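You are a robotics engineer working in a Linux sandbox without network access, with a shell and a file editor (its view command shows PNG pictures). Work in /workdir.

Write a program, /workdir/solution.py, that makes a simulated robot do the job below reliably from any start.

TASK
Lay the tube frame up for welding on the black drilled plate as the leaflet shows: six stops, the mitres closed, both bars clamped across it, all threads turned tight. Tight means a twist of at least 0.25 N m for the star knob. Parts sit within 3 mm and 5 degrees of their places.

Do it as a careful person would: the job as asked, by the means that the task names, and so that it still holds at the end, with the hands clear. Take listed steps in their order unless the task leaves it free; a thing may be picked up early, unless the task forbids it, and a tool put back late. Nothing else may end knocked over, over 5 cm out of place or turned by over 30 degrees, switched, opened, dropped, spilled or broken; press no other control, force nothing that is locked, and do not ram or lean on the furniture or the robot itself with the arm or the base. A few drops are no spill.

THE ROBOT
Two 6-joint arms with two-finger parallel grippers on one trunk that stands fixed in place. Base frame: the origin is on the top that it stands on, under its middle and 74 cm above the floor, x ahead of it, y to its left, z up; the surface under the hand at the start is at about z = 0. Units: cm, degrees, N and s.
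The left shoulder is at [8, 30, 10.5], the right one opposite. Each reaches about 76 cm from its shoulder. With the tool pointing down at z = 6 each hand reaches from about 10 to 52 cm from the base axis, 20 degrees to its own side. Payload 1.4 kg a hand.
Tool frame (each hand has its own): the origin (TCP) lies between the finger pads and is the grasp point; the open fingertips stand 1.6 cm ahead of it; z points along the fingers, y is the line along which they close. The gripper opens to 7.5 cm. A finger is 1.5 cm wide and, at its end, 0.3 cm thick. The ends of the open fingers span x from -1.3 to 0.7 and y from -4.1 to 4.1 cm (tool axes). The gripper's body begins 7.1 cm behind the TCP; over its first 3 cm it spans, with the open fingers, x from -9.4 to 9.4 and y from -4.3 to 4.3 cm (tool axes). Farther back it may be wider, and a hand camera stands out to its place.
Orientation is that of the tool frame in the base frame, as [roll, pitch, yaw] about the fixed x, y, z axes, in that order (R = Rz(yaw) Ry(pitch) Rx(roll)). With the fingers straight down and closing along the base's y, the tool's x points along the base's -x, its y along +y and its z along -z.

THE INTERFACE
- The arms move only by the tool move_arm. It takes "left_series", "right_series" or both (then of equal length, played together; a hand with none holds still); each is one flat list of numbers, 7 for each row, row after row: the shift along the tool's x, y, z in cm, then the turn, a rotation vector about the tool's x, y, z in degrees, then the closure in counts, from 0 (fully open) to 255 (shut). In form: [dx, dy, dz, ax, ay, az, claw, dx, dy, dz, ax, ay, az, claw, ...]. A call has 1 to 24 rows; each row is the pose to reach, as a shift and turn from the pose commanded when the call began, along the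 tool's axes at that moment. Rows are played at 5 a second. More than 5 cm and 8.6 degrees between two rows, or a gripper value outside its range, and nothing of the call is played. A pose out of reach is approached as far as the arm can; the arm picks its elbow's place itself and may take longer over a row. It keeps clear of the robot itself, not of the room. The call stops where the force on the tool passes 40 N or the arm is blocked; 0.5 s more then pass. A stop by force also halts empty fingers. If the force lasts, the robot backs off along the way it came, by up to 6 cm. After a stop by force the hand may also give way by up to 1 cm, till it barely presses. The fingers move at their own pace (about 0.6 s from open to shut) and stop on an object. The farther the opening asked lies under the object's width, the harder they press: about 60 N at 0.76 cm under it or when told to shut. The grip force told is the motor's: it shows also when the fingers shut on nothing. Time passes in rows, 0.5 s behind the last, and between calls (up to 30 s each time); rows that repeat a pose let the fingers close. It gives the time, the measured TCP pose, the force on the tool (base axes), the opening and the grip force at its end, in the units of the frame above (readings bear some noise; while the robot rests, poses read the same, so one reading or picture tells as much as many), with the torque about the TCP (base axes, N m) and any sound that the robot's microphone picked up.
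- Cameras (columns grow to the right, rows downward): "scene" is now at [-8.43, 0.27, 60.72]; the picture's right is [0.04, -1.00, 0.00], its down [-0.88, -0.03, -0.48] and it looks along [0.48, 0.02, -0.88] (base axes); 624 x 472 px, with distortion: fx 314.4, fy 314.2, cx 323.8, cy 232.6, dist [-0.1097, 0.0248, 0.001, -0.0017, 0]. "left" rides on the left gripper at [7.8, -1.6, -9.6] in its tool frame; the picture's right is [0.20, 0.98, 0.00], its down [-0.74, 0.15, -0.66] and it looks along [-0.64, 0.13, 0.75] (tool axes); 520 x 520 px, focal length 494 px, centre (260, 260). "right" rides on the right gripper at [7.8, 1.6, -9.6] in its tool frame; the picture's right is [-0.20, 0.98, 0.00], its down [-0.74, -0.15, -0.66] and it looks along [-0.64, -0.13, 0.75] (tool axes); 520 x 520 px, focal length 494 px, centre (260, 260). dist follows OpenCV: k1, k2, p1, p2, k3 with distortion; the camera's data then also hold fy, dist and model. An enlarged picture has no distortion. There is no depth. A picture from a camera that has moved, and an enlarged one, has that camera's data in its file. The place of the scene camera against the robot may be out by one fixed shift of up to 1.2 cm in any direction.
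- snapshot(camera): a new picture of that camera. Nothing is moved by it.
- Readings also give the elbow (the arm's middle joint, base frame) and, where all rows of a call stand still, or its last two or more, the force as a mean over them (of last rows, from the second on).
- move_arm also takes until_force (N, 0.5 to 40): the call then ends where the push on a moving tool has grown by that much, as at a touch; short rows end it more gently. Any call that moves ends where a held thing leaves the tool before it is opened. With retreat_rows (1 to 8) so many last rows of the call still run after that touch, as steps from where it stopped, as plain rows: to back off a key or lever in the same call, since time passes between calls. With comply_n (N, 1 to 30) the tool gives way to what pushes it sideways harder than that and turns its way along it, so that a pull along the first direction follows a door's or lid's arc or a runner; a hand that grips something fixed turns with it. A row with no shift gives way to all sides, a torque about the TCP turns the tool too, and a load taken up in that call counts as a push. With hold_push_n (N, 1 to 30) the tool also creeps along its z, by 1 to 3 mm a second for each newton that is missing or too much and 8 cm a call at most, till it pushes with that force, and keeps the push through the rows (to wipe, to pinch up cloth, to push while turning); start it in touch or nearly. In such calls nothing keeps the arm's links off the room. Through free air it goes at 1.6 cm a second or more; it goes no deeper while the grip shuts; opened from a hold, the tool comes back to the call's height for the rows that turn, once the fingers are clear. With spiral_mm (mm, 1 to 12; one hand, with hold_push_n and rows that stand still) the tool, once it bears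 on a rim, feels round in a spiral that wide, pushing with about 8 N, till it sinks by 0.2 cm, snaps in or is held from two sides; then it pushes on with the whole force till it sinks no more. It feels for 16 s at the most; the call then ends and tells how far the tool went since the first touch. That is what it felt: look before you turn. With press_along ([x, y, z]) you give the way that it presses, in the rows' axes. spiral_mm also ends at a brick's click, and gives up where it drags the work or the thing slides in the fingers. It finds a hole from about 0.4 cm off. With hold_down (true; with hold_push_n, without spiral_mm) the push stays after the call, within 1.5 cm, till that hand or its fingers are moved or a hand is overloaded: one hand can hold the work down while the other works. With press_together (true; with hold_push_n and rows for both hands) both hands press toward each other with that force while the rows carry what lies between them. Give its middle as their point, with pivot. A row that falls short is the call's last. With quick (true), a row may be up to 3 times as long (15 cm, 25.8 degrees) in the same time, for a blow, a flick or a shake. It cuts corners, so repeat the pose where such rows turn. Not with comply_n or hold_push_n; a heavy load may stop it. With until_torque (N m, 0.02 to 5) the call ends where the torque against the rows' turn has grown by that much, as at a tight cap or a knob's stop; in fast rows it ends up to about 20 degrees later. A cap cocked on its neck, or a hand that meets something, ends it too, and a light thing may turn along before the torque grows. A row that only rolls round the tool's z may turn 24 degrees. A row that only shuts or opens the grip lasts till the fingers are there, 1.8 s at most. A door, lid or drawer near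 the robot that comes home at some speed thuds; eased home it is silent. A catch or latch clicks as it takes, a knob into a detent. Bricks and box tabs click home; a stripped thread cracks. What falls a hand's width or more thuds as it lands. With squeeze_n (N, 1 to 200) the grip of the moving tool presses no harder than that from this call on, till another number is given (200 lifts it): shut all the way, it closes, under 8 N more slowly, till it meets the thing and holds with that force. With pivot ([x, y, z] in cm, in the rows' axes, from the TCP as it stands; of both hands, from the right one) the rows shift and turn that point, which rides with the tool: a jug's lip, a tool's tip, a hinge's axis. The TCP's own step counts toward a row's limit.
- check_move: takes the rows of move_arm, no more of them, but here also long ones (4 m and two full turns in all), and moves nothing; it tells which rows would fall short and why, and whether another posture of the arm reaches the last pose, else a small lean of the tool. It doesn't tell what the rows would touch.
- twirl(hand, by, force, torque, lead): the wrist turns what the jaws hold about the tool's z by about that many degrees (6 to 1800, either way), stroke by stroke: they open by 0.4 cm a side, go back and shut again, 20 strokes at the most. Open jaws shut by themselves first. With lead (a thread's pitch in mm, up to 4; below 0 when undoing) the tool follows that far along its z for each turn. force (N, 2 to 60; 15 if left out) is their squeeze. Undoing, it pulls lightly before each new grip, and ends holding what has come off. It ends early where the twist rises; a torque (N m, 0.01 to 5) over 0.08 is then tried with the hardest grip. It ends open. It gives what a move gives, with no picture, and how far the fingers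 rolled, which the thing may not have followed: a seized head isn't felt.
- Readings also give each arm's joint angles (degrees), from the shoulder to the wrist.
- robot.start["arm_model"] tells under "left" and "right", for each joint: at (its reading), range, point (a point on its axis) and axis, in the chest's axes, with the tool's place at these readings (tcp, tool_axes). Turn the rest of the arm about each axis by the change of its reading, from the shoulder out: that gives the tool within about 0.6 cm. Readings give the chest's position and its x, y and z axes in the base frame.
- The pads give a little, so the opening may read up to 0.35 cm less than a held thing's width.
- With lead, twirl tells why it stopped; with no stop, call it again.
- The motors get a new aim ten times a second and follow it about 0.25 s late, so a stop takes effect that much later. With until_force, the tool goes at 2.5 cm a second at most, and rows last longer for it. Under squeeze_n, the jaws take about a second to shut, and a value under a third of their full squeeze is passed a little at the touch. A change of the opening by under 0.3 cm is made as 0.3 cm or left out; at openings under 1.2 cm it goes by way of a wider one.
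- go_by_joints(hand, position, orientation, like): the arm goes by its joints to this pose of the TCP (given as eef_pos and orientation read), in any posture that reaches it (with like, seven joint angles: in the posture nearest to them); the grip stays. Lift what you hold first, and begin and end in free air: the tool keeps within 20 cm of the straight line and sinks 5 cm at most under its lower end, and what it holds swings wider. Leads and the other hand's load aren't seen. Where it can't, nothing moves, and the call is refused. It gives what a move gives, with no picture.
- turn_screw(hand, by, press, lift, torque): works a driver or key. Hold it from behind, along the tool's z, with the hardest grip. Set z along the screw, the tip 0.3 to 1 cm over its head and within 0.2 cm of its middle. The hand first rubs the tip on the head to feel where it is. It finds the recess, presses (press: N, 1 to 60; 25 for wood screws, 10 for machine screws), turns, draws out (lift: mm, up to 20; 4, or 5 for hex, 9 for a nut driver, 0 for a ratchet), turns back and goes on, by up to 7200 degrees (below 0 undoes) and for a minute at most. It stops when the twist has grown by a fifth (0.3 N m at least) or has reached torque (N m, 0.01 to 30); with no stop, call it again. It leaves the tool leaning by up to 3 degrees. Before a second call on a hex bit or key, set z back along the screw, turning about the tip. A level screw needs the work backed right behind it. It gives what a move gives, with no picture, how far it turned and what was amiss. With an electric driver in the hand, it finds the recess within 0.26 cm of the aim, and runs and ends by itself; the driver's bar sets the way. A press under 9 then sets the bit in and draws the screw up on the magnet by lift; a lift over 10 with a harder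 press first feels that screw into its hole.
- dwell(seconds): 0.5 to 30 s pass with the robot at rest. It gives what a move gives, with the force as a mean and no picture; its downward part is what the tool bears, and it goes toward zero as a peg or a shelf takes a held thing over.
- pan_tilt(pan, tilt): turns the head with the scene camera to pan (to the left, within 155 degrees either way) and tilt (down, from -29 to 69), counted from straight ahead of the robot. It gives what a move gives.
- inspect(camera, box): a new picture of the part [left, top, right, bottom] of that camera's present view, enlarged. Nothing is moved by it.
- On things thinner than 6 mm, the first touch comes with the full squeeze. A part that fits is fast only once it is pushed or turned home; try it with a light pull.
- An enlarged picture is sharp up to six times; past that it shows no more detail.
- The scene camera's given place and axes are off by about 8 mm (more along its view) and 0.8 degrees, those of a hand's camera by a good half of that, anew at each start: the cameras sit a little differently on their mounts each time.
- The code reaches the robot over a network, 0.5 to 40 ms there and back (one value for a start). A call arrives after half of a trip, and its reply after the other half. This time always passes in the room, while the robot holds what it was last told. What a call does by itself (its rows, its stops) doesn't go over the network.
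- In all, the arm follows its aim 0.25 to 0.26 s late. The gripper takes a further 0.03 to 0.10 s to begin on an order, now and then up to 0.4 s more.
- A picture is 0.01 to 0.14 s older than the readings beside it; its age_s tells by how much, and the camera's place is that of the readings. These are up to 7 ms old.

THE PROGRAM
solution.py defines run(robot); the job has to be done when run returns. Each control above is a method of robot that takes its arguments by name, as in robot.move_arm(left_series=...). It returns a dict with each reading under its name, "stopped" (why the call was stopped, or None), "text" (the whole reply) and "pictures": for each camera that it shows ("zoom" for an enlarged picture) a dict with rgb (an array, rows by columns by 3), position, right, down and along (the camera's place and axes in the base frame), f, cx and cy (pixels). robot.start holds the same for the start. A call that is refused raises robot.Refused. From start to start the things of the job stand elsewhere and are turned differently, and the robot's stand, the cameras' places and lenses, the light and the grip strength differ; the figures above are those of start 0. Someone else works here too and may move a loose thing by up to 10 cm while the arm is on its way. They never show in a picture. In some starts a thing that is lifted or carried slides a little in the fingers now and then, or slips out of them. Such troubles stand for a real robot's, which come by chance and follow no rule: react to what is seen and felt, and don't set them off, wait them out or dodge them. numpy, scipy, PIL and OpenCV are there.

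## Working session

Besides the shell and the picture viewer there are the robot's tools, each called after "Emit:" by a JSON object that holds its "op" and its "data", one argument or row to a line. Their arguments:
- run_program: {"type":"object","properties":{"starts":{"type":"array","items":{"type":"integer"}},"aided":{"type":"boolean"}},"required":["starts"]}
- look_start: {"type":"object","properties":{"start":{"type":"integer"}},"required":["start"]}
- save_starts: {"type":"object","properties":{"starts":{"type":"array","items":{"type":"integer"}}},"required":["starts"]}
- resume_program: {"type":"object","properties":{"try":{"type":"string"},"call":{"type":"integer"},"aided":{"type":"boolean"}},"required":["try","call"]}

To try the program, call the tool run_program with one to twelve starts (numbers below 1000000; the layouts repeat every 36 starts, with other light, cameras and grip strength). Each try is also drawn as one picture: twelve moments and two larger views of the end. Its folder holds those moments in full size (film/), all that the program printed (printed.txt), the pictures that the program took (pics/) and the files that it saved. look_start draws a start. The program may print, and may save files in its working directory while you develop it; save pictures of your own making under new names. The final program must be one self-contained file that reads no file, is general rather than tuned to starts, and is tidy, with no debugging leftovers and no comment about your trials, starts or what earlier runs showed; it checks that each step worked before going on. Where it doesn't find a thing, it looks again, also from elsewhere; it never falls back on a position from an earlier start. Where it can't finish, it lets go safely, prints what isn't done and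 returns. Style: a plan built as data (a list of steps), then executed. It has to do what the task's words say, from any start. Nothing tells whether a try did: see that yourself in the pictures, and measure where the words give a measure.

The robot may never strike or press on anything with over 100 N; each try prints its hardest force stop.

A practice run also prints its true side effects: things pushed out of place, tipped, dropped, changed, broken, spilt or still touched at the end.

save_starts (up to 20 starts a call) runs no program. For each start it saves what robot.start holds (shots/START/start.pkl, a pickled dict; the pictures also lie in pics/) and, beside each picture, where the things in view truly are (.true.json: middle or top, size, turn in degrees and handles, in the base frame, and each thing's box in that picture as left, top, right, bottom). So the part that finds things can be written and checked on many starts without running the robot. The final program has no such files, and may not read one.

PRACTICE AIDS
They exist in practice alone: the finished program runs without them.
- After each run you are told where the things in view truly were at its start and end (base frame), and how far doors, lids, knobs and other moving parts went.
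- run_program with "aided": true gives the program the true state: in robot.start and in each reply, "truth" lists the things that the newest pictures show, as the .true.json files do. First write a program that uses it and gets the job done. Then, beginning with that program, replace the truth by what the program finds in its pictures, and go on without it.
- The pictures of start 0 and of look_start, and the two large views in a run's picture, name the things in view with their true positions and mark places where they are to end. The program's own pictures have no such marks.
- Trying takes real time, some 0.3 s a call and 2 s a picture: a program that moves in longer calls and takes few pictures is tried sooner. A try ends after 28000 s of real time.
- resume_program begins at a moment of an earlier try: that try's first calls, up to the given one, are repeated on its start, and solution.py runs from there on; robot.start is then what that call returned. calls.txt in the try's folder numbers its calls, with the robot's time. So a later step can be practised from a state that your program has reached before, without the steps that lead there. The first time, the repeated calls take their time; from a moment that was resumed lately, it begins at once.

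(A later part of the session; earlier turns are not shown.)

```bash
cd /workdir/dev; cat parts/c_plate.py parts/d_shapes.py parts/e_find.py
```

```text
# ---------------------------------------------------------------- the plate
# Plate frame: origin on the table under the plate's middle, y along its long side.

PLATE_TOP = 4.5
PLATE_HALF = np.array([12.5, 17.5])
STUD_TOP = 9.5
PITCH = 5.0
HOLE_RADIUS = 0.8
STUDS = [(0.0, -5.0), (0.0, 5.0)]
HOLES = np.array([(PITCH * i, PITCH * j, PLATE_TOP) for i in range(-2, 3) for j in range(-3, 4)
                  if (PITCH * i, PITCH * j) not in STUDS])


def rough_plate(view):
    """Pose of the plate in the view's frame, from the grid of dark holes, and how well it shows."""
    density, low = 3.0, np.array([5.0, -75.0])
    pixels = view.project(level_grid(low, (65, 75), PLATE_TOP, density))
    shade = np.log(sample(view.grey, pixels) + 6)
    inner = cv2.filter2D(shade, -1, disc(0.5 * density) / disc(0.5 * density).sum())
    around = [np.roll(inner, np.round(step[:2]).astype(int), (0, 1)) for step in ring(1.6 * density, 0, 8)]
    holes = np.clip(np.sort(around, 0)[1] - inner, 0, 0.6) * view.holds(pixels)
    holes = cv2.GaussianBlur(holes.astype(np.float32), (0, 0), 1.0)
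    best = (0.0, None)
    for yaw in np.arange(-24, 24.1, 1.0):
        steps = np.round(apply(flat_pose(0, 0, 0, yaw), HOLES)[:, :2] * density).astype(int)
        votes = sum(np.roll(holes, -step, (0, 1)) for step in steps) / len(steps)
        cell = np.unravel_index(votes.argmax(), votes.shape)
        if votes[cell] > best[0]:
            best = (float(votes[cell]), flat_pose(*(low + np.array(cell) / density), 0, yaw))
    return best[1], best[0]


def dark_spots(view):
    """Middles of the round black spots that could be holes; the view's frame is the plate's."""
    size = int(min(view.scale_at(view.on_level(np.array([view.width / 2, view.height * 0.2]), PLATE_TOP)), 45) * 2.2) | 1
    smooth = cv2.GaussianBlur(view.grey, (0, 0), max(0.6, size / 60))
    ground = cv2.morphologyEx(smooth, cv2.MORPH_CLOSE, np.ones((size, size), np.uint8))
    spots = []
    for share in (0.3, 0.45, 0.6):
        mask = (smooth < share * np.minimum(ground, 110)).astype(np.uint8)
        for outline in cv2.findContours(mask, cv2.RETR_LIST, cv2.CHAIN_APPROX_NONE)[0]:
            outline = outline[:, 0].astype(float)
            if len(outline) < 10 or not view.holds(outline, 1).all():
                continue
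            flat = view.on_level(outline, PLATE_TOP)[:, :2].astype(np.float32)
            middle, sides, _ = cv2.fitEllipse(flat * 100)
            sides = np.array(sides) / 100
            fill = cv2.contourArea(flat) / (np.pi / 4 * sides.prod() + 1e-9)
            if 1.0 < sides.min() and sides.max() < 2.3 and sides.max() < 1.5 * sides.min() and abs(fill - 1) < 0.08:
                pixel = view.project(np.append(np.array(middle) / 100, PLATE_TOP))
                if all(norm(pixel - other) > 5 for other in spots):
                    spots.append(pixel)
    return np.array(spots).reshape(-1, 2)


def match_holes(view, anchor, spread, empty):
    """Camera pose that lays the hole grid on the dark spots; it turns about the anchor point."""
    spots = dark_spots(view)
    if len(spots) < 3:
        return None
    pivot, first = pose(anchor), view.frame

    def camera(step):
        return pivot @ nudge(step) @ inverse(pivot) @ first

    seen = view.on_level(spots, PLATE_TOP)
    ground = np.median(sample(view.colour, view.project((seen[:, None] + ring(1.5, 0, 6)).reshape(-1, 3))), 0)
    order = np.argsort(np.linalg.norm(seen - anchor, axis=1))
    starts = [np.zeros(3)]
    for point in seen[order[:3]]:
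        starts += [hole - point for hole in empty if norm(hole - point) < 1.5 + 3 * spread[0]]
    best = (0.0, None)
    for shift in starts:
        step = np.append(shift, (0, 0, 0))
        for count, gate in ((3, 1.6), (5, 1.4), (8, 1.0), (40, 0.7), (40, 0.3)):
            view.frame = camera(step)
            apart = np.linalg.norm(view.on_level(spots[order[:count]], PLATE_TOP)[:, None] - empty, axis=2)
            close = apart.min(1) < gate
            pixels, holes = spots[order[:count]][close], empty[apart.argmin(1)][close]
            if len(holes):
                step, _ = solve(lambda s: (view.project(holes, camera(s)) - pixels).ravel(), step, spread, 4 * gate, 4)
        expected = view.project(empty, camera(step))
        bright = view.holds(expected) & (sample(view.colour, expected)[:, 0] > 1.4 * ground[0])
        score = len(holes) - bright.sum() - 0.1 * ((step / spread) ** 2).sum()
        if len(holes) >= 3 and score > best[0]:
            best = (score, camera(step))
    view.frame = first
    return best[1]


def fit_holes(view, anchor, spread, empty=HOLES, rough=True):
    """Moves the view's camera so that the rims of the holes fit; gives the count of holes that bear it out."""
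    first, pivot = view.frame, pose(anchor)
    matched = match_holes(view, anchor, spread, empty) if rough else first
    if matched is None:
        return 0
    change = inverse(pivot) @ matched @ inverse(first) @ pivot
    step = np.append(change[:3, 3], turn_vector(change))

    def camera(s):
        return pivot @ nudge(s) @ inverse(pivot) @ first

    rim = ring(HOLE_RADIUS, 0, 20)
    points = (empty[:, None] + rim).reshape(-1, 3)
    ahead = (empty[:, None] + rim + 0.01 * np.cross(Z, rim)).reshape(-1, 3)
    middles = np.repeat(empty, len(rim), 0)
    facing = -unit(points - matched[:3, 3])[:, 2] > 0.3
    step = np.append(step, 0.0)
    for reach, scale in ((5, 1.5), (3, 0.6), (2, 0.4)):
        frame = camera(step[:6])
        pixels = view.project(points, frame)
        normals = normals_of(pixels, view.project(ahead, frame), view.project(middles, frame))
        offset, found = find_edges(view.grey, pixels, normals, reach, 1, 2.0)
        dark, light = (sample(view.grey, pixels + normals * (offset[:, None] + d)) for d in (-2.5, 2.5))
        found &= view.holds(pixels, reach + 3) & facing & (dark < 0.6 * light)
        found &= np.repeat(found.reshape(len(empty), -1).mean(1) > 0.45, len(rim))
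        if found.sum() < 30:
            return 0
        target, normal, used = (pixels + normals * offset[:, None])[found], normals[found], points[found]

        def residual(s):
            return ((view.project(used, camera(s[:6])) - target) * normal).sum(1) + s[6]

        step, view.certainty = solve(residual, step, np.append(spread, 0.5), scale)
    good = np.zeros(len(points), bool)
    good[found] = np.abs(residual(step)) < 0.9
    view.frame, view.misfit = camera(step[:6]), float(np.median(np.abs(residual(step))))
    view.bias = step[6]
    return int((good.reshape(len(empty), -1).mean(1) > 0.5).sum())



# ---------------------------------------------------------------- the parts
# A part's frame has its origin under its middle; tubes and bars run along x, a tube's long side faces -y.


class Kind:
    """A shape made of outlines stacked along z, with the colour that gives it away."""

    def __init__(self, name, outlines, tiers, mass, likeness, coloured, marked=()):
        self.name, self.mass, self.likeness = name, mass, likeness
        outlines = np.array(outlines, float)
        self.size = np.ptp(outlines, axis=(0, 1))
        self.middle = Z * self.size[2] / 2
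        self.oblong = self.size[0] > 1.3 * self.size[1]
        self.tiers = [solid(outlines[first:last + 1]) for first, last in tiers]
        following = np.roll(outlines, -1, 1)
        faces = unit(np.cross(following[:-1] - outlines[:-1], outlines[1:] - outlines[:-1]))
        faces = np.concatenate([[0 * faces[0] - Z], faces, [0 * faces[0] + Z]])
        edges, paint = [], []
        for level, corner in np.ndindex(outlines.shape[:2]):
            start = outlines[level, corner]
            lines = [(following[level, corner], faces[level, corner], faces[level + 1, corner], level in marked)]
            if level + 1 < len(outlines):
                lines.append((outlines[level + 1, corner], faces[level + 1, corner - 1], faces[level + 1, corner], False))
            for end, one, other, always in lines:
                count = int(np.clip(round(norm(end - start) / 0.3), 1, 32))
                edges += [[*start + (end - start) * (k + 0.5) / count, *unit(end - start), *one, *other, always]
                          for k in range(count)]
            if level + 1 in coloured:
                other = outlines[level + 1, corner] if level + 1 < len(outlines) else start * (0.95, 0, 1)
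                along = following[level, corner] - start
                count = max(1, round(norm(along) / 0.8))
                paint += [[*(start + other) / 2 + along * (k + 0.5) / count, *faces[level + 1, corner]] for k in range(count)]
        self.edges, self.paint = np.array(edges), np.array(paint)
        self.skin = self.edges[np.unique((self.edges[:, :3] / 0.8).round(), axis=0, return_index=True)[1], :3]

    def outline(self, eye):
        """Points and directions of the edges that show from the eye, in the part's frame."""
        sight = unit(eye - self.edges[:, :3])
        one, other = ((sight * self.edges[:, k:k + 3]).sum(1) for k in (6, 9))
        shown = (one * other < 0) | (self.edges[:, 12] > 0) & (np.maximum(one, other) > 0.05)
        edges = self.edges[shown & (np.abs((sight * self.edges[:, 3:6]).sum(1)) < 0.97)]
        edges = edges[~screened(self.tiers, edges[:, :3], eye, -0.08)]
        return edges[:, :3], edges[:, 3:6]

    def painted(self, eye):
        """Points of the telling colour that face the eye."""
        return self.paint[(unit(eye - self.paint[:, :3]) * self.paint[:, 3:]).sum(1) > 0.25, :3]


def tints(colours, table):
    """Logarithms of red over green, green over blue and brightness, each against the table's."""
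    red, green, blue = np.moveaxis(np.log((colours + 4) / (table + 4)), -1, 0)
    return red - green, green - blue, (red + green + blue) / 3


def red_likeness(colours, table):
    warm, yellow, _ = tints(colours, table)
    return ramp(warm, 0.15, 0.55) * ramp(yellow - 0.4 * warm, 0.1, -0.1)


def orange_likeness(colours, table):
    warm, yellow, _ = tints(colours, table)
    return ramp(warm, 0.1, 0.25) * ramp(yellow - 0.1 * warm, -0.2, -0.05)


def black_likeness(colours, table):
    warm, yellow, light = tints(colours, table)
    return ramp(light, -0.4, -0.9) * ramp(np.abs(warm + yellow + 0.3), 0.7, 0.45)


def steel_likeness(colours, table):
    warm, yellow, light = tints(colours, table)
    grey = ramp(warm + yellow, -0.05, -0.15) * ramp(warm + yellow, -0.6, -0.45) * ramp(light, -0.75, -0.5)
    return np.maximum(grey, ramp(colours.min(-1), 215, 235))


def blue_likeness(colours, table):
    warm, yellow, _ = tints(colours, table)
    return ramp(warm + yellow, -0.55, -0.75)


def tube_outlines(length):
    half = length / 2
    return [[(-half, -1.25, z), (half, -1.25, z), (half - 2.5, 1.25, z), (2.5 - half, 1.25, z)] for z in (0, 2.5)]


def box_outlines(length, width, height):
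    return [[(x * length / 2, y * width / 2, z) for x, y in ((-1, -1), (1, -1), (1, 1), (-1, 1))] for z in (0, height)]


def knob_outlines():
    lobes = np.cos(7 * np.arange(56) * 2 * np.pi / 56)[:, None]
    return [ring(radius, z, 56) * (1 + depth * lobes * (1, 1, 0))
            for radius, depth, z in ((1.05, 0, 0), (1.05, 0, 1.5), (1.84, 0.085, 1.55), (1.84, 0.085, 2.75), (1.6, 0.085, 3))]


PIN_SHANK = 2.2
PIN_PROFILE = ((0.66, 0), (0.78, 0.12), (0.78, 2.18), (1.2, 2.2), (1.2, 4.2), (1.2, 4.8), (1.2, 5.15), (0.95, 5.4))
PIN = Kind("stop pin", [ring(radius, z, 28) for radius, z in PIN_PROFILE], ((0, 2), (3, 7)), 0.14,
           red_likeness, coloured=(5,), marked=(4, 5, 7))
LONG_TUBE = Kind("long tube", tube_outlines(27.4), ((0, 1),), 0.37, steel_likeness, (2,), (1,))
SHORT_TUBE = Kind("short tube", tube_outlines(17.4), ((0, 1),), 0.22, steel_likeness, (2,), (1,))
BAR = Kind("clamp bar", box_outlines(16.8, 2.6, 1.4), ((0, 1),), 0.2, orange_likeness, (2,), (1,))
BLOCK = Kind("blue block", box_outlines(15, 9.4, 2.7), ((0, 1),), 0, blue_likeness, (2,), (1,))
KNOB = Kind("star knob", knob_outlines(), ((0, 1), (2, 4)), 0.03, black_likeness, coloured=(5,))
BAR_HOLE = ring(0.55, 1.4, 24)
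BAR.edges = np.vstack([BAR.edges, np.hstack([BAR_HOLE, unit(np.cross(Z, BAR_HOLE)), np.tile([*Z, *Z, 1], (24, 1))])])
KIT = {PIN: 6, LONG_TUBE: 2, SHORT_TUBE: 2, BAR: 2, KNOB: 2}


@dataclass(eq=False)
class Part:
    kind: Kind
    frame: np.ndarray
    support: float = 0.0
    colour: float = 0.0
    seen: float = 0.0
    ends: float = 1.0

    @property
    def middle(self):
        return apply(self.frame, self.kind.middle)

    @property
    def solids(self):
        return [moved(tier, self.frame) for tier in self.kind.tiers]

    @property
    def tilt(self):
        return angle_between(self.frame[:3, 2], Z)

    @property
    def merit(self):
        return self.support * min(1.0, self.colour + 0.2) * self.seen ** 0.2 * (0.5 + 0.5 * self.ends)


def visible_edges(part, view):
    """Edge points that the view should show (in the part's frame), their pixels and normals, and their share of all."""
    points, directions = part.kind.outline(apply(inverse(part.frame), view.frame[:3, 3]))
    shown = view.shows(apply(part.frame, points))
    pixels, ahead = (view.project(apply(part.frame, points[shown] + step * directions[shown])) for step in (0, 0.01))
    return points[shown], pixels, unit(ahead - pixels)[:, ::-1] * (1, -1), shown.mean()


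def visible_paint(part, view):
    points = apply(part.frame, part.kind.painted(apply(inverse(part.frame), view.frame[:3, 3])))
    return view.project(points[view.shows(points)])


def judge(part, views):
    """Notes how much of the part is in view, and how well its edges, its ends and its colour bear it out."""
    hits, places, colours, shares = [], [], [], []
    for view in views:
        points, pixels, normals, share = visible_edges(part, view)
        shares.append(share)
        if len(pixels) > 8:
            scale = view.scale_at(part.middle)
            offset, found = find_edges(view.shade, pixels, normals, 2.0 + scale / 20, 0, 0.012)
            hits += list(found & (np.abs(offset) < 0.7 + scale / 24))
            places += list(np.where(np.abs(points[:, 1]) < 1.2, points[:, 0], 0))
            paint = visible_paint(part, view)
            colours += list(part.kind.likeness(sample(view.colour, paint), view.table)) if len(paint) else []
    part.support, part.colour, part.seen = np.mean(hits or 0), (sum(colours) + 0.25) / (len(colours) + 0.5), max(shares)
    if part.kind.oblong:
        ends = [np.array(hits)[sign * np.array(places) > 3] for sign in (-1, 1)]
        part.ends = np.mean([end.mean() if len(end) > 3 else 0.5 for end in ends])
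    return part


def slide_part(part, view, window, normal=Z):
    """The part shifted, by up to window and square to normal, to where its edges and colour show best."""
    _, pixels, normals, _ = visible_edges(part, view)
    paint = visible_paint(part, view)
    if len(pixels) < 10:
        return part
    scale = view.scale_at(part.middle)
    stride = max(1.0, scale / 12)
    steps = np.arange(-math.ceil(window * scale / stride), math.ceil(window * scale / stride) + 1) * stride
    shifts = np.stack(np.meshgrid(steps, steps), -1).reshape(-1, 2)
    keep = np.linspace(0, len(pixels) - 1, min(len(pixels), 70)).astype(int)
    spots, across = pixels[keep, None] + shifts, normals[keep, None] * stride * 0.8
    change = np.abs(sample(view.shade, spots + across) - sample(view.shade, spots - across)).max(2)
    score = (change / (change + 0.1)).mean(0) - 0.03 * (shifts ** 2).sum(1) / steps[-1] ** 2
    if len(paint):
        score += 0.4 * part.kind.likeness(sample(view.colour, paint[::len(paint) // 16 + 1, None] + shifts), view.table).mean(0)
    top = apply(part.frame, Z * part.kind.size[2] * 0.8)
    eye, ray = view.frame[:3, 3], view.rays(view.project(top) + shifts[score.argmax()])
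    return Part(part.kind, shifted(part.frame, eye + ray * ((top - eye) @ normal) / (ray @ normal) - top))


def fit_part(part, views, spread, pivot=None, reaches=(0.3, 0.15, 0.08)):
    """The part moved so that its edges fit; spread tells how far it may shift and turn in the pivot's axes."""
    pivot = pose(part.frame[:3, 3]) if pivot is None else pivot
    step = np.zeros(6)
    for reach in reaches:
        trial, found = Part(part.kind, nudge_about(pivot, step) @ part.frame), []
        for view in views:
            points, pixels, normals, _ = visible_edges(trial, view)
            if len(points) > 8:
                offset, good = find_edges(view.shade, pixels, normals, max(2.0, reach * view.scale_at(trial.middle)), 0, 0.01)
                found.append((view, points[good], (pixels + normals * offset[:, None])[good], normals[good]))
        if not found:
            break

        def residual(value):
            frame = nudge_about(pivot, value) @ part.frame
            return np.concatenate([((view.project(apply(frame, points)) - target) * normals).sum(1)
                                   for view, points, target, normals in found])

        step, _ = solve(residual, step, spread, 0.3 + 4 * reach, 3)
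    return judge(Part(part.kind, nudge_about(pivot, step) @ part.frame), views)


# ---------------------------------------------------------------- finding things

ZONE_LOW, ZONE_HIGH = np.array([-42.0, -63.0]), np.array([40.0, 63.0])
LEAFLET_HALF = 21.1
LEAFLET_RISE = np.array([13.6, 0.0, 26.4])


def peaks_of(score, floor, apart, most):
    """Cells of the highest scores over floor, some way apart."""
    top = (score > floor) & (score >= cv2.dilate(score, np.ones((2 * apart + 1,) * 2, np.uint8)))
    cells = np.argwhere(top)
    return cells[np.argsort(-score[top])[:most]]


def on_plate(points, margin=0.0):
    return (np.abs(np.asarray(points)[..., :2]) < PLATE_HALF + margin).all(-1)


def flat_guesses(kind, view, level):
    """Poses where a patch of the size and colour of the kind's top lies at that level."""
    density = 2.5
    low, high = (ZONE_LOW, ZONE_HIGH) if level == 0 else (-PLATE_HALF - 8, PLATE_HALF + 8)
    grid = level_grid(low, high, level + kind.size[2], density)
    shown = view.shows(grid.reshape(-1, 3)).reshape(grid.shape[:2])
    colour = (steel_likeness if kind is PIN else kind.likeness)(sample(view.colour, view.project(grid)), view.table) * shown
    layers = np.dstack([colour, shown]).astype(np.float32)
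    along, across = kind.size[0] / 2 - 0.4, kind.size[1] / 2 - 0.3
    cells = level_grid((-along - across - 2,) * 2, (along + across + 2,) * 2, 0, density)
    cells -= cells[len(cells) // 2, len(cells) // 2]
    best, turned = np.zeros(shown.shape, np.float32), np.zeros(shown.shape)
    for yaw in np.arange(0, 180, 3.0) if kind.oblong else [0.0]:
        local = np.abs(cells @ turn(Z * yaw))
        outside = np.maximum(local[..., 0] - along, local[..., 1] - across)
        inner, outer = (cv2.filter2D(layers, -1, (zone / zone.sum()).astype(np.float32))
                        for zone in (outside < 0, (outside > 0.7) & (outside < 1.6)))
        score = inner[..., 0] / np.maximum(inner[..., 1], 0.6) - 0.7 * (outer[..., 0] + 0.1) / (outer[..., 1] + 0.1)
        turned[score > best] = yaw
        best = np.maximum(best, score)
    spins = (0, 17, 34) if kind is KNOB else (0, 180) if kind in (LONG_TUBE, SHORT_TUBE) else (0,)
    return [flat_pose(*grid[tuple(cell)][:2], level, turned[tuple(cell)] + spin)
            for cell in peaks_of(best, 0.2, 3, 16) if on_plate(grid[tuple(cell)]) == (level > 0) for spin in spins]


def red_spots(view):
    """Pixels of the red patches that could be a pin's ring."""
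    red = in_batches(lambda rows: red_likeness(rows, view.table).astype(np.float32), view.colour, 100)
    red = cv2.GaussianBlur(red, (0, 0), 1.0)
    _, _, stats, middles = cv2.connectedComponentsWithStats(cv2.dilate((red > 0.25).astype(np.uint8), np.ones((3, 3))))
    middles, areas = middles[1:], stats[1:, cv2.CC_STAT_AREA]
    points = view.on_level(middles, 4.5)
    scales = np.array([view.scale_at(point) for point in points])
    inside = ((points[:, :2] > ZONE_LOW) & (points[:, :2] < ZONE_HIGH)).all(1)
    return middles[inside & (areas > 0.12 * scales ** 2) & (areas < 7 * scales ** 2) & view.shows(points)]


def pin_at(pixel, view, views):
    """The pin, standing, leaning or lying, that best explains a red patch."""
    levels = [0.0] + [PLATE_TOP, PLATE_TOP - PIN_SHANK] * bool(on_plate(view.on_level(pixel, PLATE_TOP + 2), 2))

    def attempt(level, tilt, toward):
        rotation = turn(Z * toward) @ turn(Y * tilt)
        foot = level + (1.2 if tilt == 90 else 0.7 * math.sin(math.radians(tilt)))
        band = view.on_level(pixel, foot + 4.5 * rotation[2, 2])
        part = slide_part(Part(PIN, pose(band - 4.5 * rotation[:, 2], rotation)), view, 1.5)
        swing = (0.1, 0.1, 0.1) if tilt == 0 else (0.1, 0.1, 12) if tilt == 90 else (12, 12, 0.1)
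        return fit_part(part, views, (0.5, 0.5, 0.05, *swing), pose(part.middle) if tilt == 90 else None)

    best = max((attempt(level, 0, 0) for level in levels), key=lambda part: part.merit)
    if best.support < 0.75:
        others = [attempt(level, tilt, toward) for level in levels[:2] for tilt, count in ((20, 8), (45, 8), (90, 18))
                  for toward in np.arange(count) * 360 / count]
        best = max([best] + others, key=lambda part: part.merit - 0.07 * (part.tilt > 3))
    return best


def overlap(first, second):
    """Whether two parts would take up the same room."""
    core = apply(first.frame, first.kind.middle + np.outer(np.linspace(-0.3, 0.3, 7), first.kind.size * (1, 0, 0)))
    return distance_to(second.solids, core).min() < 0.3


def find_parts(views, kinds, known=()):
    """Parts of these kinds that the views show besides the known ones, the surest first."""
    found = []
    for view in views:
        for kind in kinds:
            if kind is PIN:
                taken = [view.project(apply(part.frame, 4.5 * Z)) for part in [*known, *found] if part.kind is PIN]
                found += [pin_at(pixel, view, views) for pixel in red_spots(view)
                          if all(norm(pixel - other) > 1.5 * view.scale_at(view.on_level(pixel, 4.5)) for other in taken)]
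            for frame in flat_guesses(kind, view, 0.0) + flat_guesses(kind, view, PLATE_TOP):
                if not any(overlap(Part(kind, frame), part) for part in known):
                    part = Part(kind, frame)
                    for window, reaches in ((1.6, (0.45, 0.3)), (2.4 * kind.oblong, (0.3, 0.15, 0.08))):
                        part = slide_part(part, view, window) if window else part
                        part = fit_part(part, views, (0.5, 0.5, 0.03, 0.1, 0.1, 12), reaches=reaches)
                    found.append(part)
    kept = []
    for part in sorted(found, key=lambda part: -part.merit):
        plain = part.kind in (BAR, BLOCK) and part.colour > 0.85
        if part.merit > (0.3 if plain else 0.45) and not any(overlap(part, other) or overlap(other, part) for other in [*known, *kept]):
            kept.append(part)
    return kept


def find_leaflet(view):
    """Solid of the leaflet's stand, from where its lower corners part from the table."""
    rise = unit(LEAFLET_RISE)
    border = [(Y * y, -rise) for y in np.linspace(-20, 20, 15)]
    border += [(Y * sign * LEAFLET_HALF + rise * up, Y * sign) for sign in (-1, 1) for up in np.linspace(0.7, 9, 8)]
    inner, outer = (np.array([point + way * step for point, way in border]) for step in (-0.4, 0.4))
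    places = level_grid((12, -16), (28, 16), 0, 2.5).reshape(-1, 1, 3)
    best = (-1.0, None)
    for yaw in np.arange(-24, 24.1, 1.5):
        paper, beside = (steel_likeness(sample(view.colour, view.project(places + points @ turn(Z * -yaw))), view.table)
                         for points in (inner, outer))
        score = (paper * (1 - beside)).mean(1)
        if score.max() > best[0]:
            best = (score.max(), flat_pose(*places[score.argmax(), 0], yaw))
    stand = slab((-0.3, 19.5), (-LEAFLET_HALF - 0.3, LEAFLET_HALF + 0.3), (0, 27), (LEAFLET_RISE[0] - 0.3, 19.5))
    return moved(solid(stand), best[1])


def plate_solids():
    return [solid(slab((-12.5, 12.5), (-17.5, 17.5), (0, PLATE_TOP))), solid(slab((-1.6, 1.6), (-20, 20), (0, 1.0))),
            *(moved(post(0.5, PLATE_TOP, STUD_TOP), pose((*stud, 0))) for stud in STUDS)]


def stand_solids(base):
    """The plates under the arms, and the head's foot and mast."""
    pieces = [slab((-4, 4), (-10, 10), (0, 0.5)) + arm_foot(side) for side in SIDES]
    pieces += [[ring(5.5, 0, 12), ring(4.2, 9, 12)], [ring(2.8, 8, 12), ring(2.8, 55, 12) - 14 * X]]
    return [moved(solid(corners), base) for corners in pieces]


def base_from(view):
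    """The robot's base frame in the plate's, from a scene view whose camera has been fitted."""
    yaw = heading((view.frame @ inverse(view.told))[:, 0])
    return flat_pose(*(view.frame[:3, 3] - turn(Z * yaw) @ view.told[:3, 3])[:2], 0, yaw)
```

```bash
cd /workdir/dev; cat parts/f_arm.py parts/g_room.py
```

```text
# ---------------------------------------------------------------- an arm
# The readings come from the motors. Where the tool truly is follows from them by a model with these errors: the
# foot's pose (6), the joints' zeros (6), the camera's seat (6), the joints' give under load (6) and their play (6).

ERROR_SPREAD = np.array([1.2, 1.2, 1, 0.7, 0.7, 1, 0.01, 0.7, 0.9, 2, 2, 2.5, 0.3, 0.3, 0.6, 0.35, 0.35, 0.35,
                         0.01, 0.03, 0.06, 0.1, 0.15, 0.01, 0.04, 0.02, 0.02, 0.02, 0.03, 0.03])
GIVE = np.array([0, 0.06, 0.18, 0.3, 0.5, 0])
PLAY = np.array([0.13, 0.03, 0.02, 0.02, 0.05, 0.05])
FRICTION = np.array([0.17, 0.65, 0.5, 0.42, 0.35, 0.33])
SOFTNESS = np.array([0.72, 0.72, 0.72, 5.7, 5.7, 5.7])
NO_LOAD = np.zeros(6)
RUN_UP = 1.2
PARKED = np.array([146.0, 40.0, 30.0, 60.0, 0.0, 0.0])
CAMERA_AXES = np.array([(0.2025, 0.979, 0), (-0.738, 0.153, -0.657), (-0.6435, 0.133, 0.754)]).T
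LINK_SKINS = [skin_of(corners, 2.5) for corners in LINK_SLABS]
LINK_SKINS[1] = LINK_SKINS[1][LINK_SKINS[1][:, 2] > 12]


class Setback(Exception):
    """A step has not worked out this time."""


def camera_seat(side):
    mirror = np.array([1, SIDES[side], 1])
    axes = CAMERA_AXES * mirror[:, None] * (SIDES[side], 1, 1)
    return pose((7.8, -1.6, -9.6) * mirror, Rotation.from_matrix(axes).as_matrix())


@lru_cache(None)
def hand_skin(opening, spacing):
    slabs = hand_slabs(opening)
    return np.vstack([skin_of(corners, spacing if k < 2 else 2.0) for k, corners in enumerate(slabs)])


def carried(frames, points):
    """The points as each of the frames carries them."""
    return points @ np.swapaxes(frames[..., :3, :3], -1, -2) + frames[..., None, :3, 3]


class Arm:
    """Moves one arm by poses in the plate's frame; held is the part in its fingers, placed in the tool frame."""

    def __init__(self, robot, side, base):
        self.robot, self.side, self.base = robot, side, base
        self.errors, self.certainty = np.zeros(len(ERROR_SPREAD)), np.diag(ERROR_SPREAD ** -2.0)
        self.sightings = []
        self.way, self.trim, self.push = np.zeros(6), np.zeros(6), np.zeros(3)
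        self.held, self.claw, self.aim, self.adrift = None, 0, None, False
        self.note(robot.start)

    def note(self, reply):
        """Takes the joint angles that agree best with a reply's rounded angles and its pose."""
        self.reply, sign = reply, SIDES[self.side]
        self.opening = reply[self.side + "_opening"]
        pan, shoulder, _, elbow, wrist, swing, roll = reply[self.side + "_joint angles"]
        told = np.array([-sign * pan, shoulder, elbow, wrist, sign * (swing - 90), sign * roll])
        rotation = Rotation.from_euler("xyz", reply[self.side + "_orientation"], degrees=True).as_matrix()
        back = inverse(pose(reply[self.side + "_eef_pos"], rotation))
        misses = step_of(back @ forward(self.side, told + np.eye(7, 6, -1) * 0.01)) / np.repeat([0.012, 0.045], 3)
        slope = (misses[1:] - misses[0]).T / 0.01
        self.q = told - np.linalg.solve(slope.T @ slope + np.eye(6) / 0.035 ** 2, slope.T @ misses[0])
        return reply

    @property
    def load(self):
        """The held part's middle, and its weight together with what the room pushes back."""
        centre, mass = (self.held.middle, self.held.kind.mass) if self.held else (0 * Z, 0.0)
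        return np.append(centre, mass * GRAVITY - self.push @ self.base[:3, :3])

    @property
    def posture(self):
        """The readings without the play that the joints have taken up."""
        return self.q - (PLAY + self.errors[24:]) * self.way

    def foot(self, errors):
        return self.base @ nudge_about(pose(arm_foot(self.side)), errors)

    def bend(self, q, way, load, errors):
        """What the joints truly stand beyond their readings."""
        return errors[6:12] + (GIVE + errors[18:24]) * joint_loads(self.side, q, load) - (PLAY + errors[24:]) * way

    def true_links(self, q):
        return [self.foot(self.errors) @ frame
                for frame in links(self.side, q + self.bend(q, self.way, self.load, self.errors))]

    def camera_at(self, q, way, load, errors):
        tool = self.foot(errors) @ forward(self.side, q + self.bend(q, way, load, errors))
        return tool @ camera_seat(self.side) @ nudge(errors[12:18])

    @property
    def tool(self):
        return self.true_links(self.q)[-1]

    @property
    def camera(self):
        return self.camera_at(self.q, self.way, self.load, self.errors)

    def joints_at(self, tools):
        """The postures at which the tool stands in these poses."""
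        true = joints_for(self.side, inverse(self.foot(self.errors)) @ tools)
        return true - self.bend(true - self.errors[6:12], 0, self.load, self.errors)

    def joints_near(self, tools):
        """The same, but where the reach ends the tool leans about its TCP as far as needed."""
        postures = self.joints_at(tools)
        axes = np.cross(unit((tools[:, :3, 3] - apply(self.base, arm_foot(self.side))) * (1, 1, 0)), Z)
        for lean in (2, -2, 4, -4, 7, -7, 10, -10, 14, -14):
            short = np.flatnonzero(joint_room(postures) < 0.5)
            if len(short):
                leaned = tools[short]
                leaned[:, :3, :3] = Rotation.from_rotvec(axes[short] * math.radians(lean)).as_matrix() @ leaned[:, :3, :3]
                leaned = self.joints_at(leaned)
                better = joint_room(leaned) >= 0.5
                postures[short[better]] = leaned[better]
        return postures

    @property
    def parked(self):
        return PARKED * (SIDES[self.side], 1, 1, 1, 1, 1)

    @property
    def is_parked(self):
        return np.abs(self.q - self.parked).max() < 4

    def solids(self, q=None):
        frames = self.true_links(self.q if q is None else q)
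        pieces = [(frames[-1], corners) for corners in hand_slabs(self.opening)] + list(zip(frames, LINK_SLABS))
        return [moved(solid(corners), frame) for frame, corners in pieces]

    def look(self, screens):
        view = View(self.robot.snapshot(camera=self.side)["pictures"][self.side])
        view.frame = self.camera
        view.screens = screens + self.solids()[:2]
        return view

    def learn(self, view, anchor):
        """Fits the errors anew, with one more view whose camera has been found from the plate's holes."""
        doubt = inverse(view.certainty)[:6, :6] + np.diag(np.repeat([0.03, 0.07], 3) ** 2)
        self.sightings.append((self.q, self.way, self.load, pose(anchor), view.frame, np.linalg.cholesky(inverse(doubt)).T))
        q, way, load, pivot, frame, weight = (np.array(column) for column in zip(*self.sightings))
        back, ahead = inverse(pivot), inverse(frame) @ pivot

        def residual(errors):
            return np.einsum("nij,nj->ni", weight, step_of(back @ self.camera_at(q, way, load, errors) @ ahead)).ravel()

        for scale in (30, 5, 1) if len(q) < 12 else (1,):
            self.errors, self.certainty = solve(residual, self.errors, ERROR_SPREAD * scale ** 0.5, scale, 4)
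        self.misfits = np.linalg.norm(residual(self.errors).reshape(-1, 6), axis=1)

    # ------------------------------------------------------------ moving

    def rejoin(self):
        """Makes the commanded pose known, which a call that ended by itself leaves open."""
        self.aim = forward(self.side, self.q)
        angles = Rotation.from_matrix(self.aim[:3, :3]).as_euler("xyz", degrees=True)
        try:
            self.note(self.robot.go_by_joints(hand=self.side, position=self.aim[:3, 3].tolist(), orientation=angles.tolist(),
                                              like=list(self.reply[self.side + "_joint angles"])))
            self.adrift = False
        except self.robot.Refused:
            self.adrift = True

    def send(self, steps, **options):
        """Plays rows that are counted from the commanded pose; gives why they were cut short, if they were."""
        rows = np.column_stack([np.reshape(steps, (-1, 6)), np.full(len(steps), self.claw)])
        before = self.q
        reply = self.note(self.robot.move_arm(**{self.side + "_series": rows.ravel().tolist()}, **options))
        stopped = reply["stopped"] or "out of reach" in reply["text"] and "out of reach"
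        if stopped:
            self.aim = None
            self.way = np.where(np.abs(self.q - before) > 0.1, np.sign(self.q - before), self.way)
        elif self.aim is not None:
            self.aim = self.aim @ nudge(rows[-1])
        return stopped

    def play(self, orders, **options):
        """Commands these joint angles in turn; says whether it came to their end, which only until_torque may prevent."""
        if self.aim is None:
            self.rejoin()
        orders = np.vstack([joints_for(self.side, self.aim), np.clip(orders, JOINT_LOW - 1.5, JOINT_HIGH + 1.5)])
        tools = forward(self.side, orders)
        steps = np.linalg.norm(step_of(inverse(tools[:-1]) @ tools[1:]).reshape(-1, 2, 3), axis=2)
        counts = (steps / (4.4, 7.8) / (3 if options.get("quick") else 1)).max(1).astype(int) + 1
        orders = np.vstack([np.linspace(start, end, count + 1)[1:] for start, end, count in zip(orders, orders[1:], counts)])
        for chunk in np.split(orders, range(24, len(orders), 24)):
            if self.aim is None:
                self.rejoin()
            stopped = self.send(step_of(inverse(self.aim) @ forward(self.side, chunk)), **options)
            if stopped == "out of reach" and gap(*forward(self.side, np.array([self.q, chunk[-1]])))[0] < 1.5:
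                continue
            if stopped and "torque" in stopped and "until_torque" in options:
                return False
            if stopped:
                raise Setback(f"the {self.side} arm was stopped: {stopped}")
        return True

    def follow(self, path, **options):
        """Takes the joints along a path of postures, each led by its friction, its play and its sag under the load."""
        path, ways, last = np.array(path), [], self.posture
        for q in path:
            moving = np.abs(q - last) > 0.1
            self.way, last = np.where(moving, np.sign(q - last), self.way), np.where(moving, q, last)
            ways.append(self.way)
        sag = SOFTNESS * torques_of(links(self.side, path), 6, self.load[:3], self.load[3:])
        return self.play(path + self.trim - sag + (FRICTION + PLAY + self.errors[24:]) * ways, **options)

    def swing(self, goal):
        """Goes straight by the joints."""
        if self.adrift:
            self.rejoin()
        self.trim = np.zeros(6)
        fine = forward(self.side, np.linspace(self.q, goal, 41))
        steps = step_of(inverse(fine[:-1]) @ fine[1:]) / np.repeat([3.2, 6.5], 3)
        count = math.ceil(40 * np.linalg.norm(steps.reshape(-1, 3), axis=1).max())
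        self.follow(np.linspace(self.posture, goal, max(count, 1) + 1)[1:])

    def line(self, poses, stride):
        """Postures along straight lines from the first of the poses through the others."""
        tools = []
        for start, goal in zip(poses, poses[1:]):
            distance, angle = gap(start, goal)
            count = max(1, math.ceil(distance / stride), math.ceil(angle / 5))
            tools += [between(start, goal, (k + 1) / count) for k in range(count)]
        path = self.joints_near(np.array(tools))
        if joint_room(path).min() < -1:
            raise Setback(f"a pose is out of the {self.side} arm's reach")
        return path

    def slide(self, goal, stride=1.0):
        self.follow(self.line([self.tool, goal], stride))

    def stroke(self, mark, up=Z, onward=(), stride=0.4):
        """Comes down through the pose mark, and on through others, with every joint under way so that none sticks."""
        start = shifted(mark, RUN_UP * up)
        before, run_up = self.line([self.tool, start], 1.5), self.line([start, mark], 0.3)
        way = np.where(np.abs(run_up[-1] - run_up[-2]) > 0.03, np.sign(run_up[-1] - run_up[-2]), 1)
        aside = -way * np.maximum(0, 0.9 - way * (run_up[-1] - before[-1]))
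        self.follow([*before + aside * np.linspace(0, 1, len(before) + 1)[1:, None], before[-1] + aside,
                     *run_up + aside * np.linspace(1, 0, len(run_up) + 1)[1:, None],
                     *(self.line([mark, *onward], stride) if onward else [])])

    def take_up(self, goal):
        """Notes by how much the joints have missed a pose in free air, for the next moves at this place."""
        self.trim += np.clip(0.7 * (self.joints_at(goal) - self.posture), -0.8, 0.8)

    def relax(self):
        """Tells the joints to be where they are, so that the hand presses on nothing."""
        self.push = np.zeros(3)
        self.play([self.q] * 2)

    def set_fingers(self, opening, rows=4, **options):
        self.claw = round(255 * (1 - opening / FULL_OPENING))
        self.send(np.zeros((rows, 6)), **options)

    # ------------------------------------------------------------ finding a way

    def clearances(self, path, solids, opening=None):
        """For each posture, its distance from each of the solids and from the arm's own foot and upper arm."""
        if len(path) > 60:
            return in_batches(lambda postures: self.clearances(postures, solids, opening), path, 60)
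        frames = self.true_links(path)
        skin = hand_skin(round(opening or self.opening, 1), 1.2)
        if self.held:
            skin = np.vstack([skin, apply(self.held.frame, self.held.kind.skin)])
        hand = carried(frames[-1], skin)
        points = np.concatenate([hand] + [carried(frames[k], LINK_SKINS[k]) for k in (1, 2, 3)], 1)
        own = [distance_to([solid(LINK_SLABS[k])], (hand - frames[k][:, None, :3, 3]) @ frames[k][:, :3, :3]) for k in (0, 1)]
        return np.stack([distance_to([planes], points).min(1) for planes in solids] + [far.min(1) for far in own], 1)

    def find_way(self, goal, solids, margin):
        """Postures that lead to the goal; near either end the margin narrows to the room there is."""
        ends = np.array([self.q, goal])
        room, tools = self.clearances(ends, solids), forward(self.side, ends)

        def free(path):
            steps = step_of(inverse(tools)[:, None] @ forward(self.side, path))
            away = np.linalg.norm(steps[..., :3], axis=2) + 0.1 * np.linalg.norm(steps[..., 3:], axis=2)
            needed = np.minimum(margin, (room[:, None] - 0.3 + 0.12 * away[..., None]).min(0))
            return (self.clearances(path, solids) > needed).all(1)

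        def passable(first, second):
            count = 3 + int(np.abs((second - first) * JOINT_WEIGHTS).sum() / 3)
            path = np.linspace(first, second, count)[1:-1]
            return free(path[::4]).all() and free(path).all()

        if passable(*ends):
            return [goal]
        dice = np.random.default_rng(0)
        for count in (60, 400):
            nodes = np.vstack([ends + (0, -rise, -rise * fold, 0, 0, 0) for rise in (8, 18, 32) for fold in (-0.7, 0, 0.7)]
                              + [(pan, *posture, 0, roll) for pan in ends[:, 0] for roll in ends[:, 5] for posture in TUCKS]
                              + [ends[0] + dice.random((count, 6)) * (goal - self.q) + dice.normal(0, 1, (count, 6)) * SCATTER])
            nodes = nodes[joint_room(nodes) > 0]
            nodes = np.vstack([ends, nodes[free(nodes)]])
            lengths = np.linalg.norm((nodes[:, None] - nodes) * JOINT_WEIGHTS, axis=2) + 6
            lengths[0, 1] = lengths[1, 0] = np.inf
            checked = set()
            for _ in range(2 * count):
                total, before = dijkstra(lengths, indices=1, return_predecessors=True)
                if np.isinf(total[0]):
                    break
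                route = [0]
                while route[-1] != 1:
                    route.append(before[route[-1]])
                for a, b in zip(route, route[1:]):
                    if (a, b) not in checked and not passable(nodes[a], nodes[b]):
                        lengths[a, b] = lengths[b, a] = np.inf
                        break
                    checked.add((a, b))
                else:
                    return nodes[route[1:]]
        raise Setback(f"no free way for the {self.side} arm")


JOINT_WEIGHTS = np.array([1, 1, 0.8, 0.5, 0.5, 0.3])
SCATTER = np.array([15, 22, 22, 22, 15, 25])
TUCKS = [(-20, 105, 60), (-40, 110, 70), (-10, 75, 70), (10, 55, 70), (-30, 70, 80), (-45, 130, 80)]


# ---------------------------------------------------------------- the bench

TABLE = np.array([[0, 0, 1.0, 0]])
CLUTTER = np.array([[0, 0, 1.0, -5.5]])
WALL = np.array([[-1.0, 0, 0, 42]])
WIDE_DOUBT = np.array([2.0, 2.0, 1.5, 3.0, 3.0, 3.0])
FINE_DOUBT = np.array([0.3, 0.3, 0.3, 0.5, 0.5, 0.5])
SEARCH_GRID = level_grid(ZONE_LOW, ZONE_HIGH, 1.5, 1 / 3).reshape(-1, 3)
SEARCH_GRID[on_plate(SEARCH_GRID), 2] += PLATE_TOP


class Head:
    """The scene camera; fix takes its told poses into the plate's frame."""

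    def __init__(self, robot):
        self.robot = robot
        self.wide = View(robot.start["pictures"]["scene"])
        self.fix = inverse(rough_plate(self.wide)[0])

    def enlarged(self, box):
        view = View(self.robot.inspect(camera="scene", box=[int(edge) for edge in box])["pictures"]["zoom"])
        view.frame = self.fix @ view.told
        return view

    def zoom(self, point, reach):
        """An enlarged picture of what lies within reach of a point."""
        self.wide.frame = self.fix @ self.wide.told
        size = np.array([self.wide.width, self.wide.height])
        half = size / 2 * np.clip(2.2 * reach * self.wide.scale_at(point) / self.wide.height, 1 / 6, 1)
        middle = np.clip(self.wide.project(point), half, size - half)
        return self.enlarged([*middle - half, *middle + half])

    def panorama(self):
        width, height = self.wide.width, self.wide.height
        tiles = [self.enlarged([left, top, left + width // 3, top + height // 3])
                 for top in np.linspace(0.06, 0.66, 3) * height for left in np.linspace(0, width * 2 // 3, 4)]
        view = stitch(self.wide, tiles, 3)
        view.frame = self.fix @ view.told
        return view

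    def register(self, view, doubt):
        if fit_holes(view, PLATE_TOP * Z, doubt) < 8:
            return False
        self.fix = view.frame @ inverse(view.told)
        return True


class Bench:
    """What is known of the work place, all in the plate's frame."""

    def __init__(self, robot):
        self.robot = robot
        self.head = Head(robot)
        self.loose, self.placed, self.tight = [], {}, set()
        self.failures, self.phantoms, self.carry = [], [], None
        self.dice = np.random.default_rng(0)
        view = self.head.panorama()
        if not self.head.register(view, WIDE_DOUBT):
            raise Setback("the drilled plate is not to be seen")
        self.base = base_from(view)
        self.arms = {side: Arm(robot, side, self.base) for side in SIDES}
        self.fixtures = plate_solids() + stand_solids(self.base) + [find_leaflet(view)]
        self.take_stock(view)

    def parts(self):
        return self.loose + list(self.placed.values())

    def solids(self, without=()):
        return self.fixtures + [planes for part in self.parts() if part not in without for planes in part.solids]

    def arm_solids(self, without=None):
        return [planes for arm in self.arms.values() if arm is not without for planes in arm.solids()]

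    def parked_solids(self, without=None):
        return [planes for arm in self.arms.values() if arm is not without for planes in arm.solids(arm.parked)]

    def screens(self):
        """What hides parts that lie loose; nothing is looked for behind the table's edge."""
        return self.fixtures + self.arm_solids() + [moved(solid(slab((-60, -4.5), (-120, 120), (-1, 6))), self.base)]

    def empty_holes(self):
        return HOLES[distance_to([planes for part in self.parts() for planes in part.solids], HOLES + 0.3 * Z) > 0.7]

    def missing(self):
        """How many parts of each kind are not accounted for."""
        known = self.parts() + ([self.carry.part] if self.carry else [])
        counts = {kind: count - sum(part.kind is kind for part in known) for kind, count in (KIT | {BLOCK: 1}).items()}
        return {kind: count for kind, count in counts.items() if count > 0}

    def enrol(self, parts):
        """Adds the surest of these parts to the loose ones, as far as any are missing and there is room for them."""
        def doubted(part):
            return any(part.kind is other.kind and norm(part.middle - other.middle) < 1 for other in self.phantoms)

        for part in sorted(parts, key=lambda part: 0.25 * doubted(part) - part.merit):
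            if (part.kind in self.missing() and distance_to(self.screens(), part.middle) > 0
                    and not any(overlap(part, other) or overlap(other, part) for other in self.parts())):
                self.loose.append(part)

    def take_stock(self, view):
        """Brings the list of loose parts up to date with a wide view."""
        view.screens = self.screens()
        hidden = [part for part in self.loose if judge(Part(part.kind, part.frame), [view]).seen < 0.5
                  and part not in self.phantoms]
        self.loose, self.unseen = [], ~view.shows(SEARCH_GRID)
        self.enrol(hidden + find_parts([view], list(self.missing()), self.parts()))
        trace("stock", [(part.kind.name[:6], *apply(inverse(self.base), part.middle).round(1).tolist(), round(part.tilt), round(float(part.merit), 2)) for part in self.loose],
              {kind.name: count for kind, count in self.missing().items()})

    def travel(self, arm, goal, without=()):
        """Takes an arm to a posture, round all that is known and well over what may lie unseen."""
        solids = self.solids(without) + self.arm_solids(arm) + [TABLE, CLUTTER, WALL]
        for posture in arm.find_way(goal, solids, 2.0 if len(arm.sightings) > 3 else 4.5):
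            arm.swing(posture)

    def use(self, arm):
        """Parks every arm but this one."""
        for other in self.arms.values():
            if other is not arm and not other.is_parked:
                self.travel(other, other.parked)

    def sight_plate(self, arm, doubt=FINE_DOUBT, without=()):
        """A picture from the hand whose camera is found from the holes; it also tells of the arm's errors."""
        view = arm.look(self.solids(without))
        anchor = view.on_level(np.array([view.width * 0.5, view.height * 0.6]), PLATE_TOP)
        anchor[:2] = np.clip(anchor[:2], -PLATE_HALF, PLATE_HALF)
        expected = view.frame
        view.holes = fit_holes(view, anchor, doubt, self.empty_holes(), doubt is WIDE_DOUBT)
        if view.holes >= (4 if doubt is WIDE_DOUBT else 2):
            arm.learn(view, anchor)
        else:
            view.frame = expected
        return view

    def vantages(self, arm, middle, spans, distance):
        """Free postures from which the hand's camera looks at points within spans of a middle."""
        shares = self.dice.uniform(-1, 1, (6000, 6))
        aims = middle + np.column_stack([shares[:, :2] * spans, np.zeros(len(shares))])
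        tools = hinge(2, heading(aims - apply(self.base, arm_foot(arm.side))) + 105 * shares[:, 2]) \
            @ hinge(1, -12 - 30 * shares[:, 3]) @ hinge(0, 25 * shares[:, 4]) @ pose(rotation=FINGERS_DOWN)
        sight = tools[:, :3, :3] @ (-0.5, 0, 0.87)
        tools[:, :3, 3] = aims - sight * (distance + 7 * shares[:, 5:]) - tools[:, :3, :3] @ (7.8, 0, -9.6)
        postures = arm.joints_at(tools)
        postures = postures[(joint_room(postures) > 3) & (sight[:, 2] < -0.45)][:400]
        return postures[arm.clearances(postures, self.solids() + [CLUTTER, WALL]).min(1) > 4.5]

    def search(self, kinds):
        """Looks for missing parts from the hands, first where the head cannot see."""
        free = distance_to(self.screens(), SEARCH_GRID) > 0.5
        points, weights, options = SEARCH_GRID[free], 1.0 + 20 * self.unseen[free], []
        for arm in self.arms.values():
            for posture in self.vantages(arm, 0 * Z, (30, 55), 34)[:150]:
                camera = arm.camera_at(posture, 0, NO_LOAD, arm.errors)
                local = apply(inverse(camera), points)
                framed = (np.abs(local[:, 0]) < 0.45 * local[:, 2]) & (np.abs(local[:, 1] + 0.1 * local[:, 2]) < 0.35 * local[:, 2])
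                column = moved(solid(LINK_SLABS[0]), arm.true_links(posture)[0])
                options.append((arm, posture, framed & (local[:, 2] < 55) & ~screened(self.fixtures + [column], points, camera[:3, 3], 0)))
        for _ in range(14):
            wanted = [kind for kind in self.missing() if kind in kinds]
            arm, posture, covered = max(options, key=lambda option: weights[option[2]].sum() * (1 if option[0].is_parked else 1.5))
            if not wanted or weights[covered].sum() < 8:
                break
            weights[covered] = 0
            self.use(arm)
            self.travel(arm, posture)
            view = arm.look(self.screens())
            self.enrol([part for part in find_parts([view], wanted, self.parts()) if part.seen > 0.4 and part.merit > 0.55])
            trace("search", arm.side, view.on_level(view.centre, 0), {kind.name: count for kind, count in self.missing().items()})

    def calibrate(self, arm):
        """Looks at the plate from the postures that tell most about the arm's errors."""
        self.use(arm)
        postures = self.vantages(arm, PLATE_TOP * Z, (7, 12), 27)
        cameras = arm.camera_at(postures, 0, NO_LOAD, arm.errors)
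        slopes = np.stack([step_of(inverse(cameras) @ arm.camera_at(postures, 0, NO_LOAD, arm.errors + 1e-3 * axis))
                           for axis in np.eye(len(arm.errors))], 2) / 1e-3 / np.repeat([0.04, 0.1], 3)[:, None]
        gains, unused = np.swapaxes(slopes, 1, 2) @ slopes, np.ones(len(postures), bool)
        for _ in range(min(16, len(postures))):
            choice = np.where(unused, np.linalg.slogdet(arm.certainty + gains)[1], -np.inf).argmax()
            unused[choice] = False
            self.travel(arm, postures[choice])
            self.sight_plate(arm, WIDE_DOUBT)
            if len(arm.sightings) >= 9 and np.sort(arm.misfits)[7] < 8:
                return
        raise Setback(f"the {arm.side} hand's camera does not find the plate")
```

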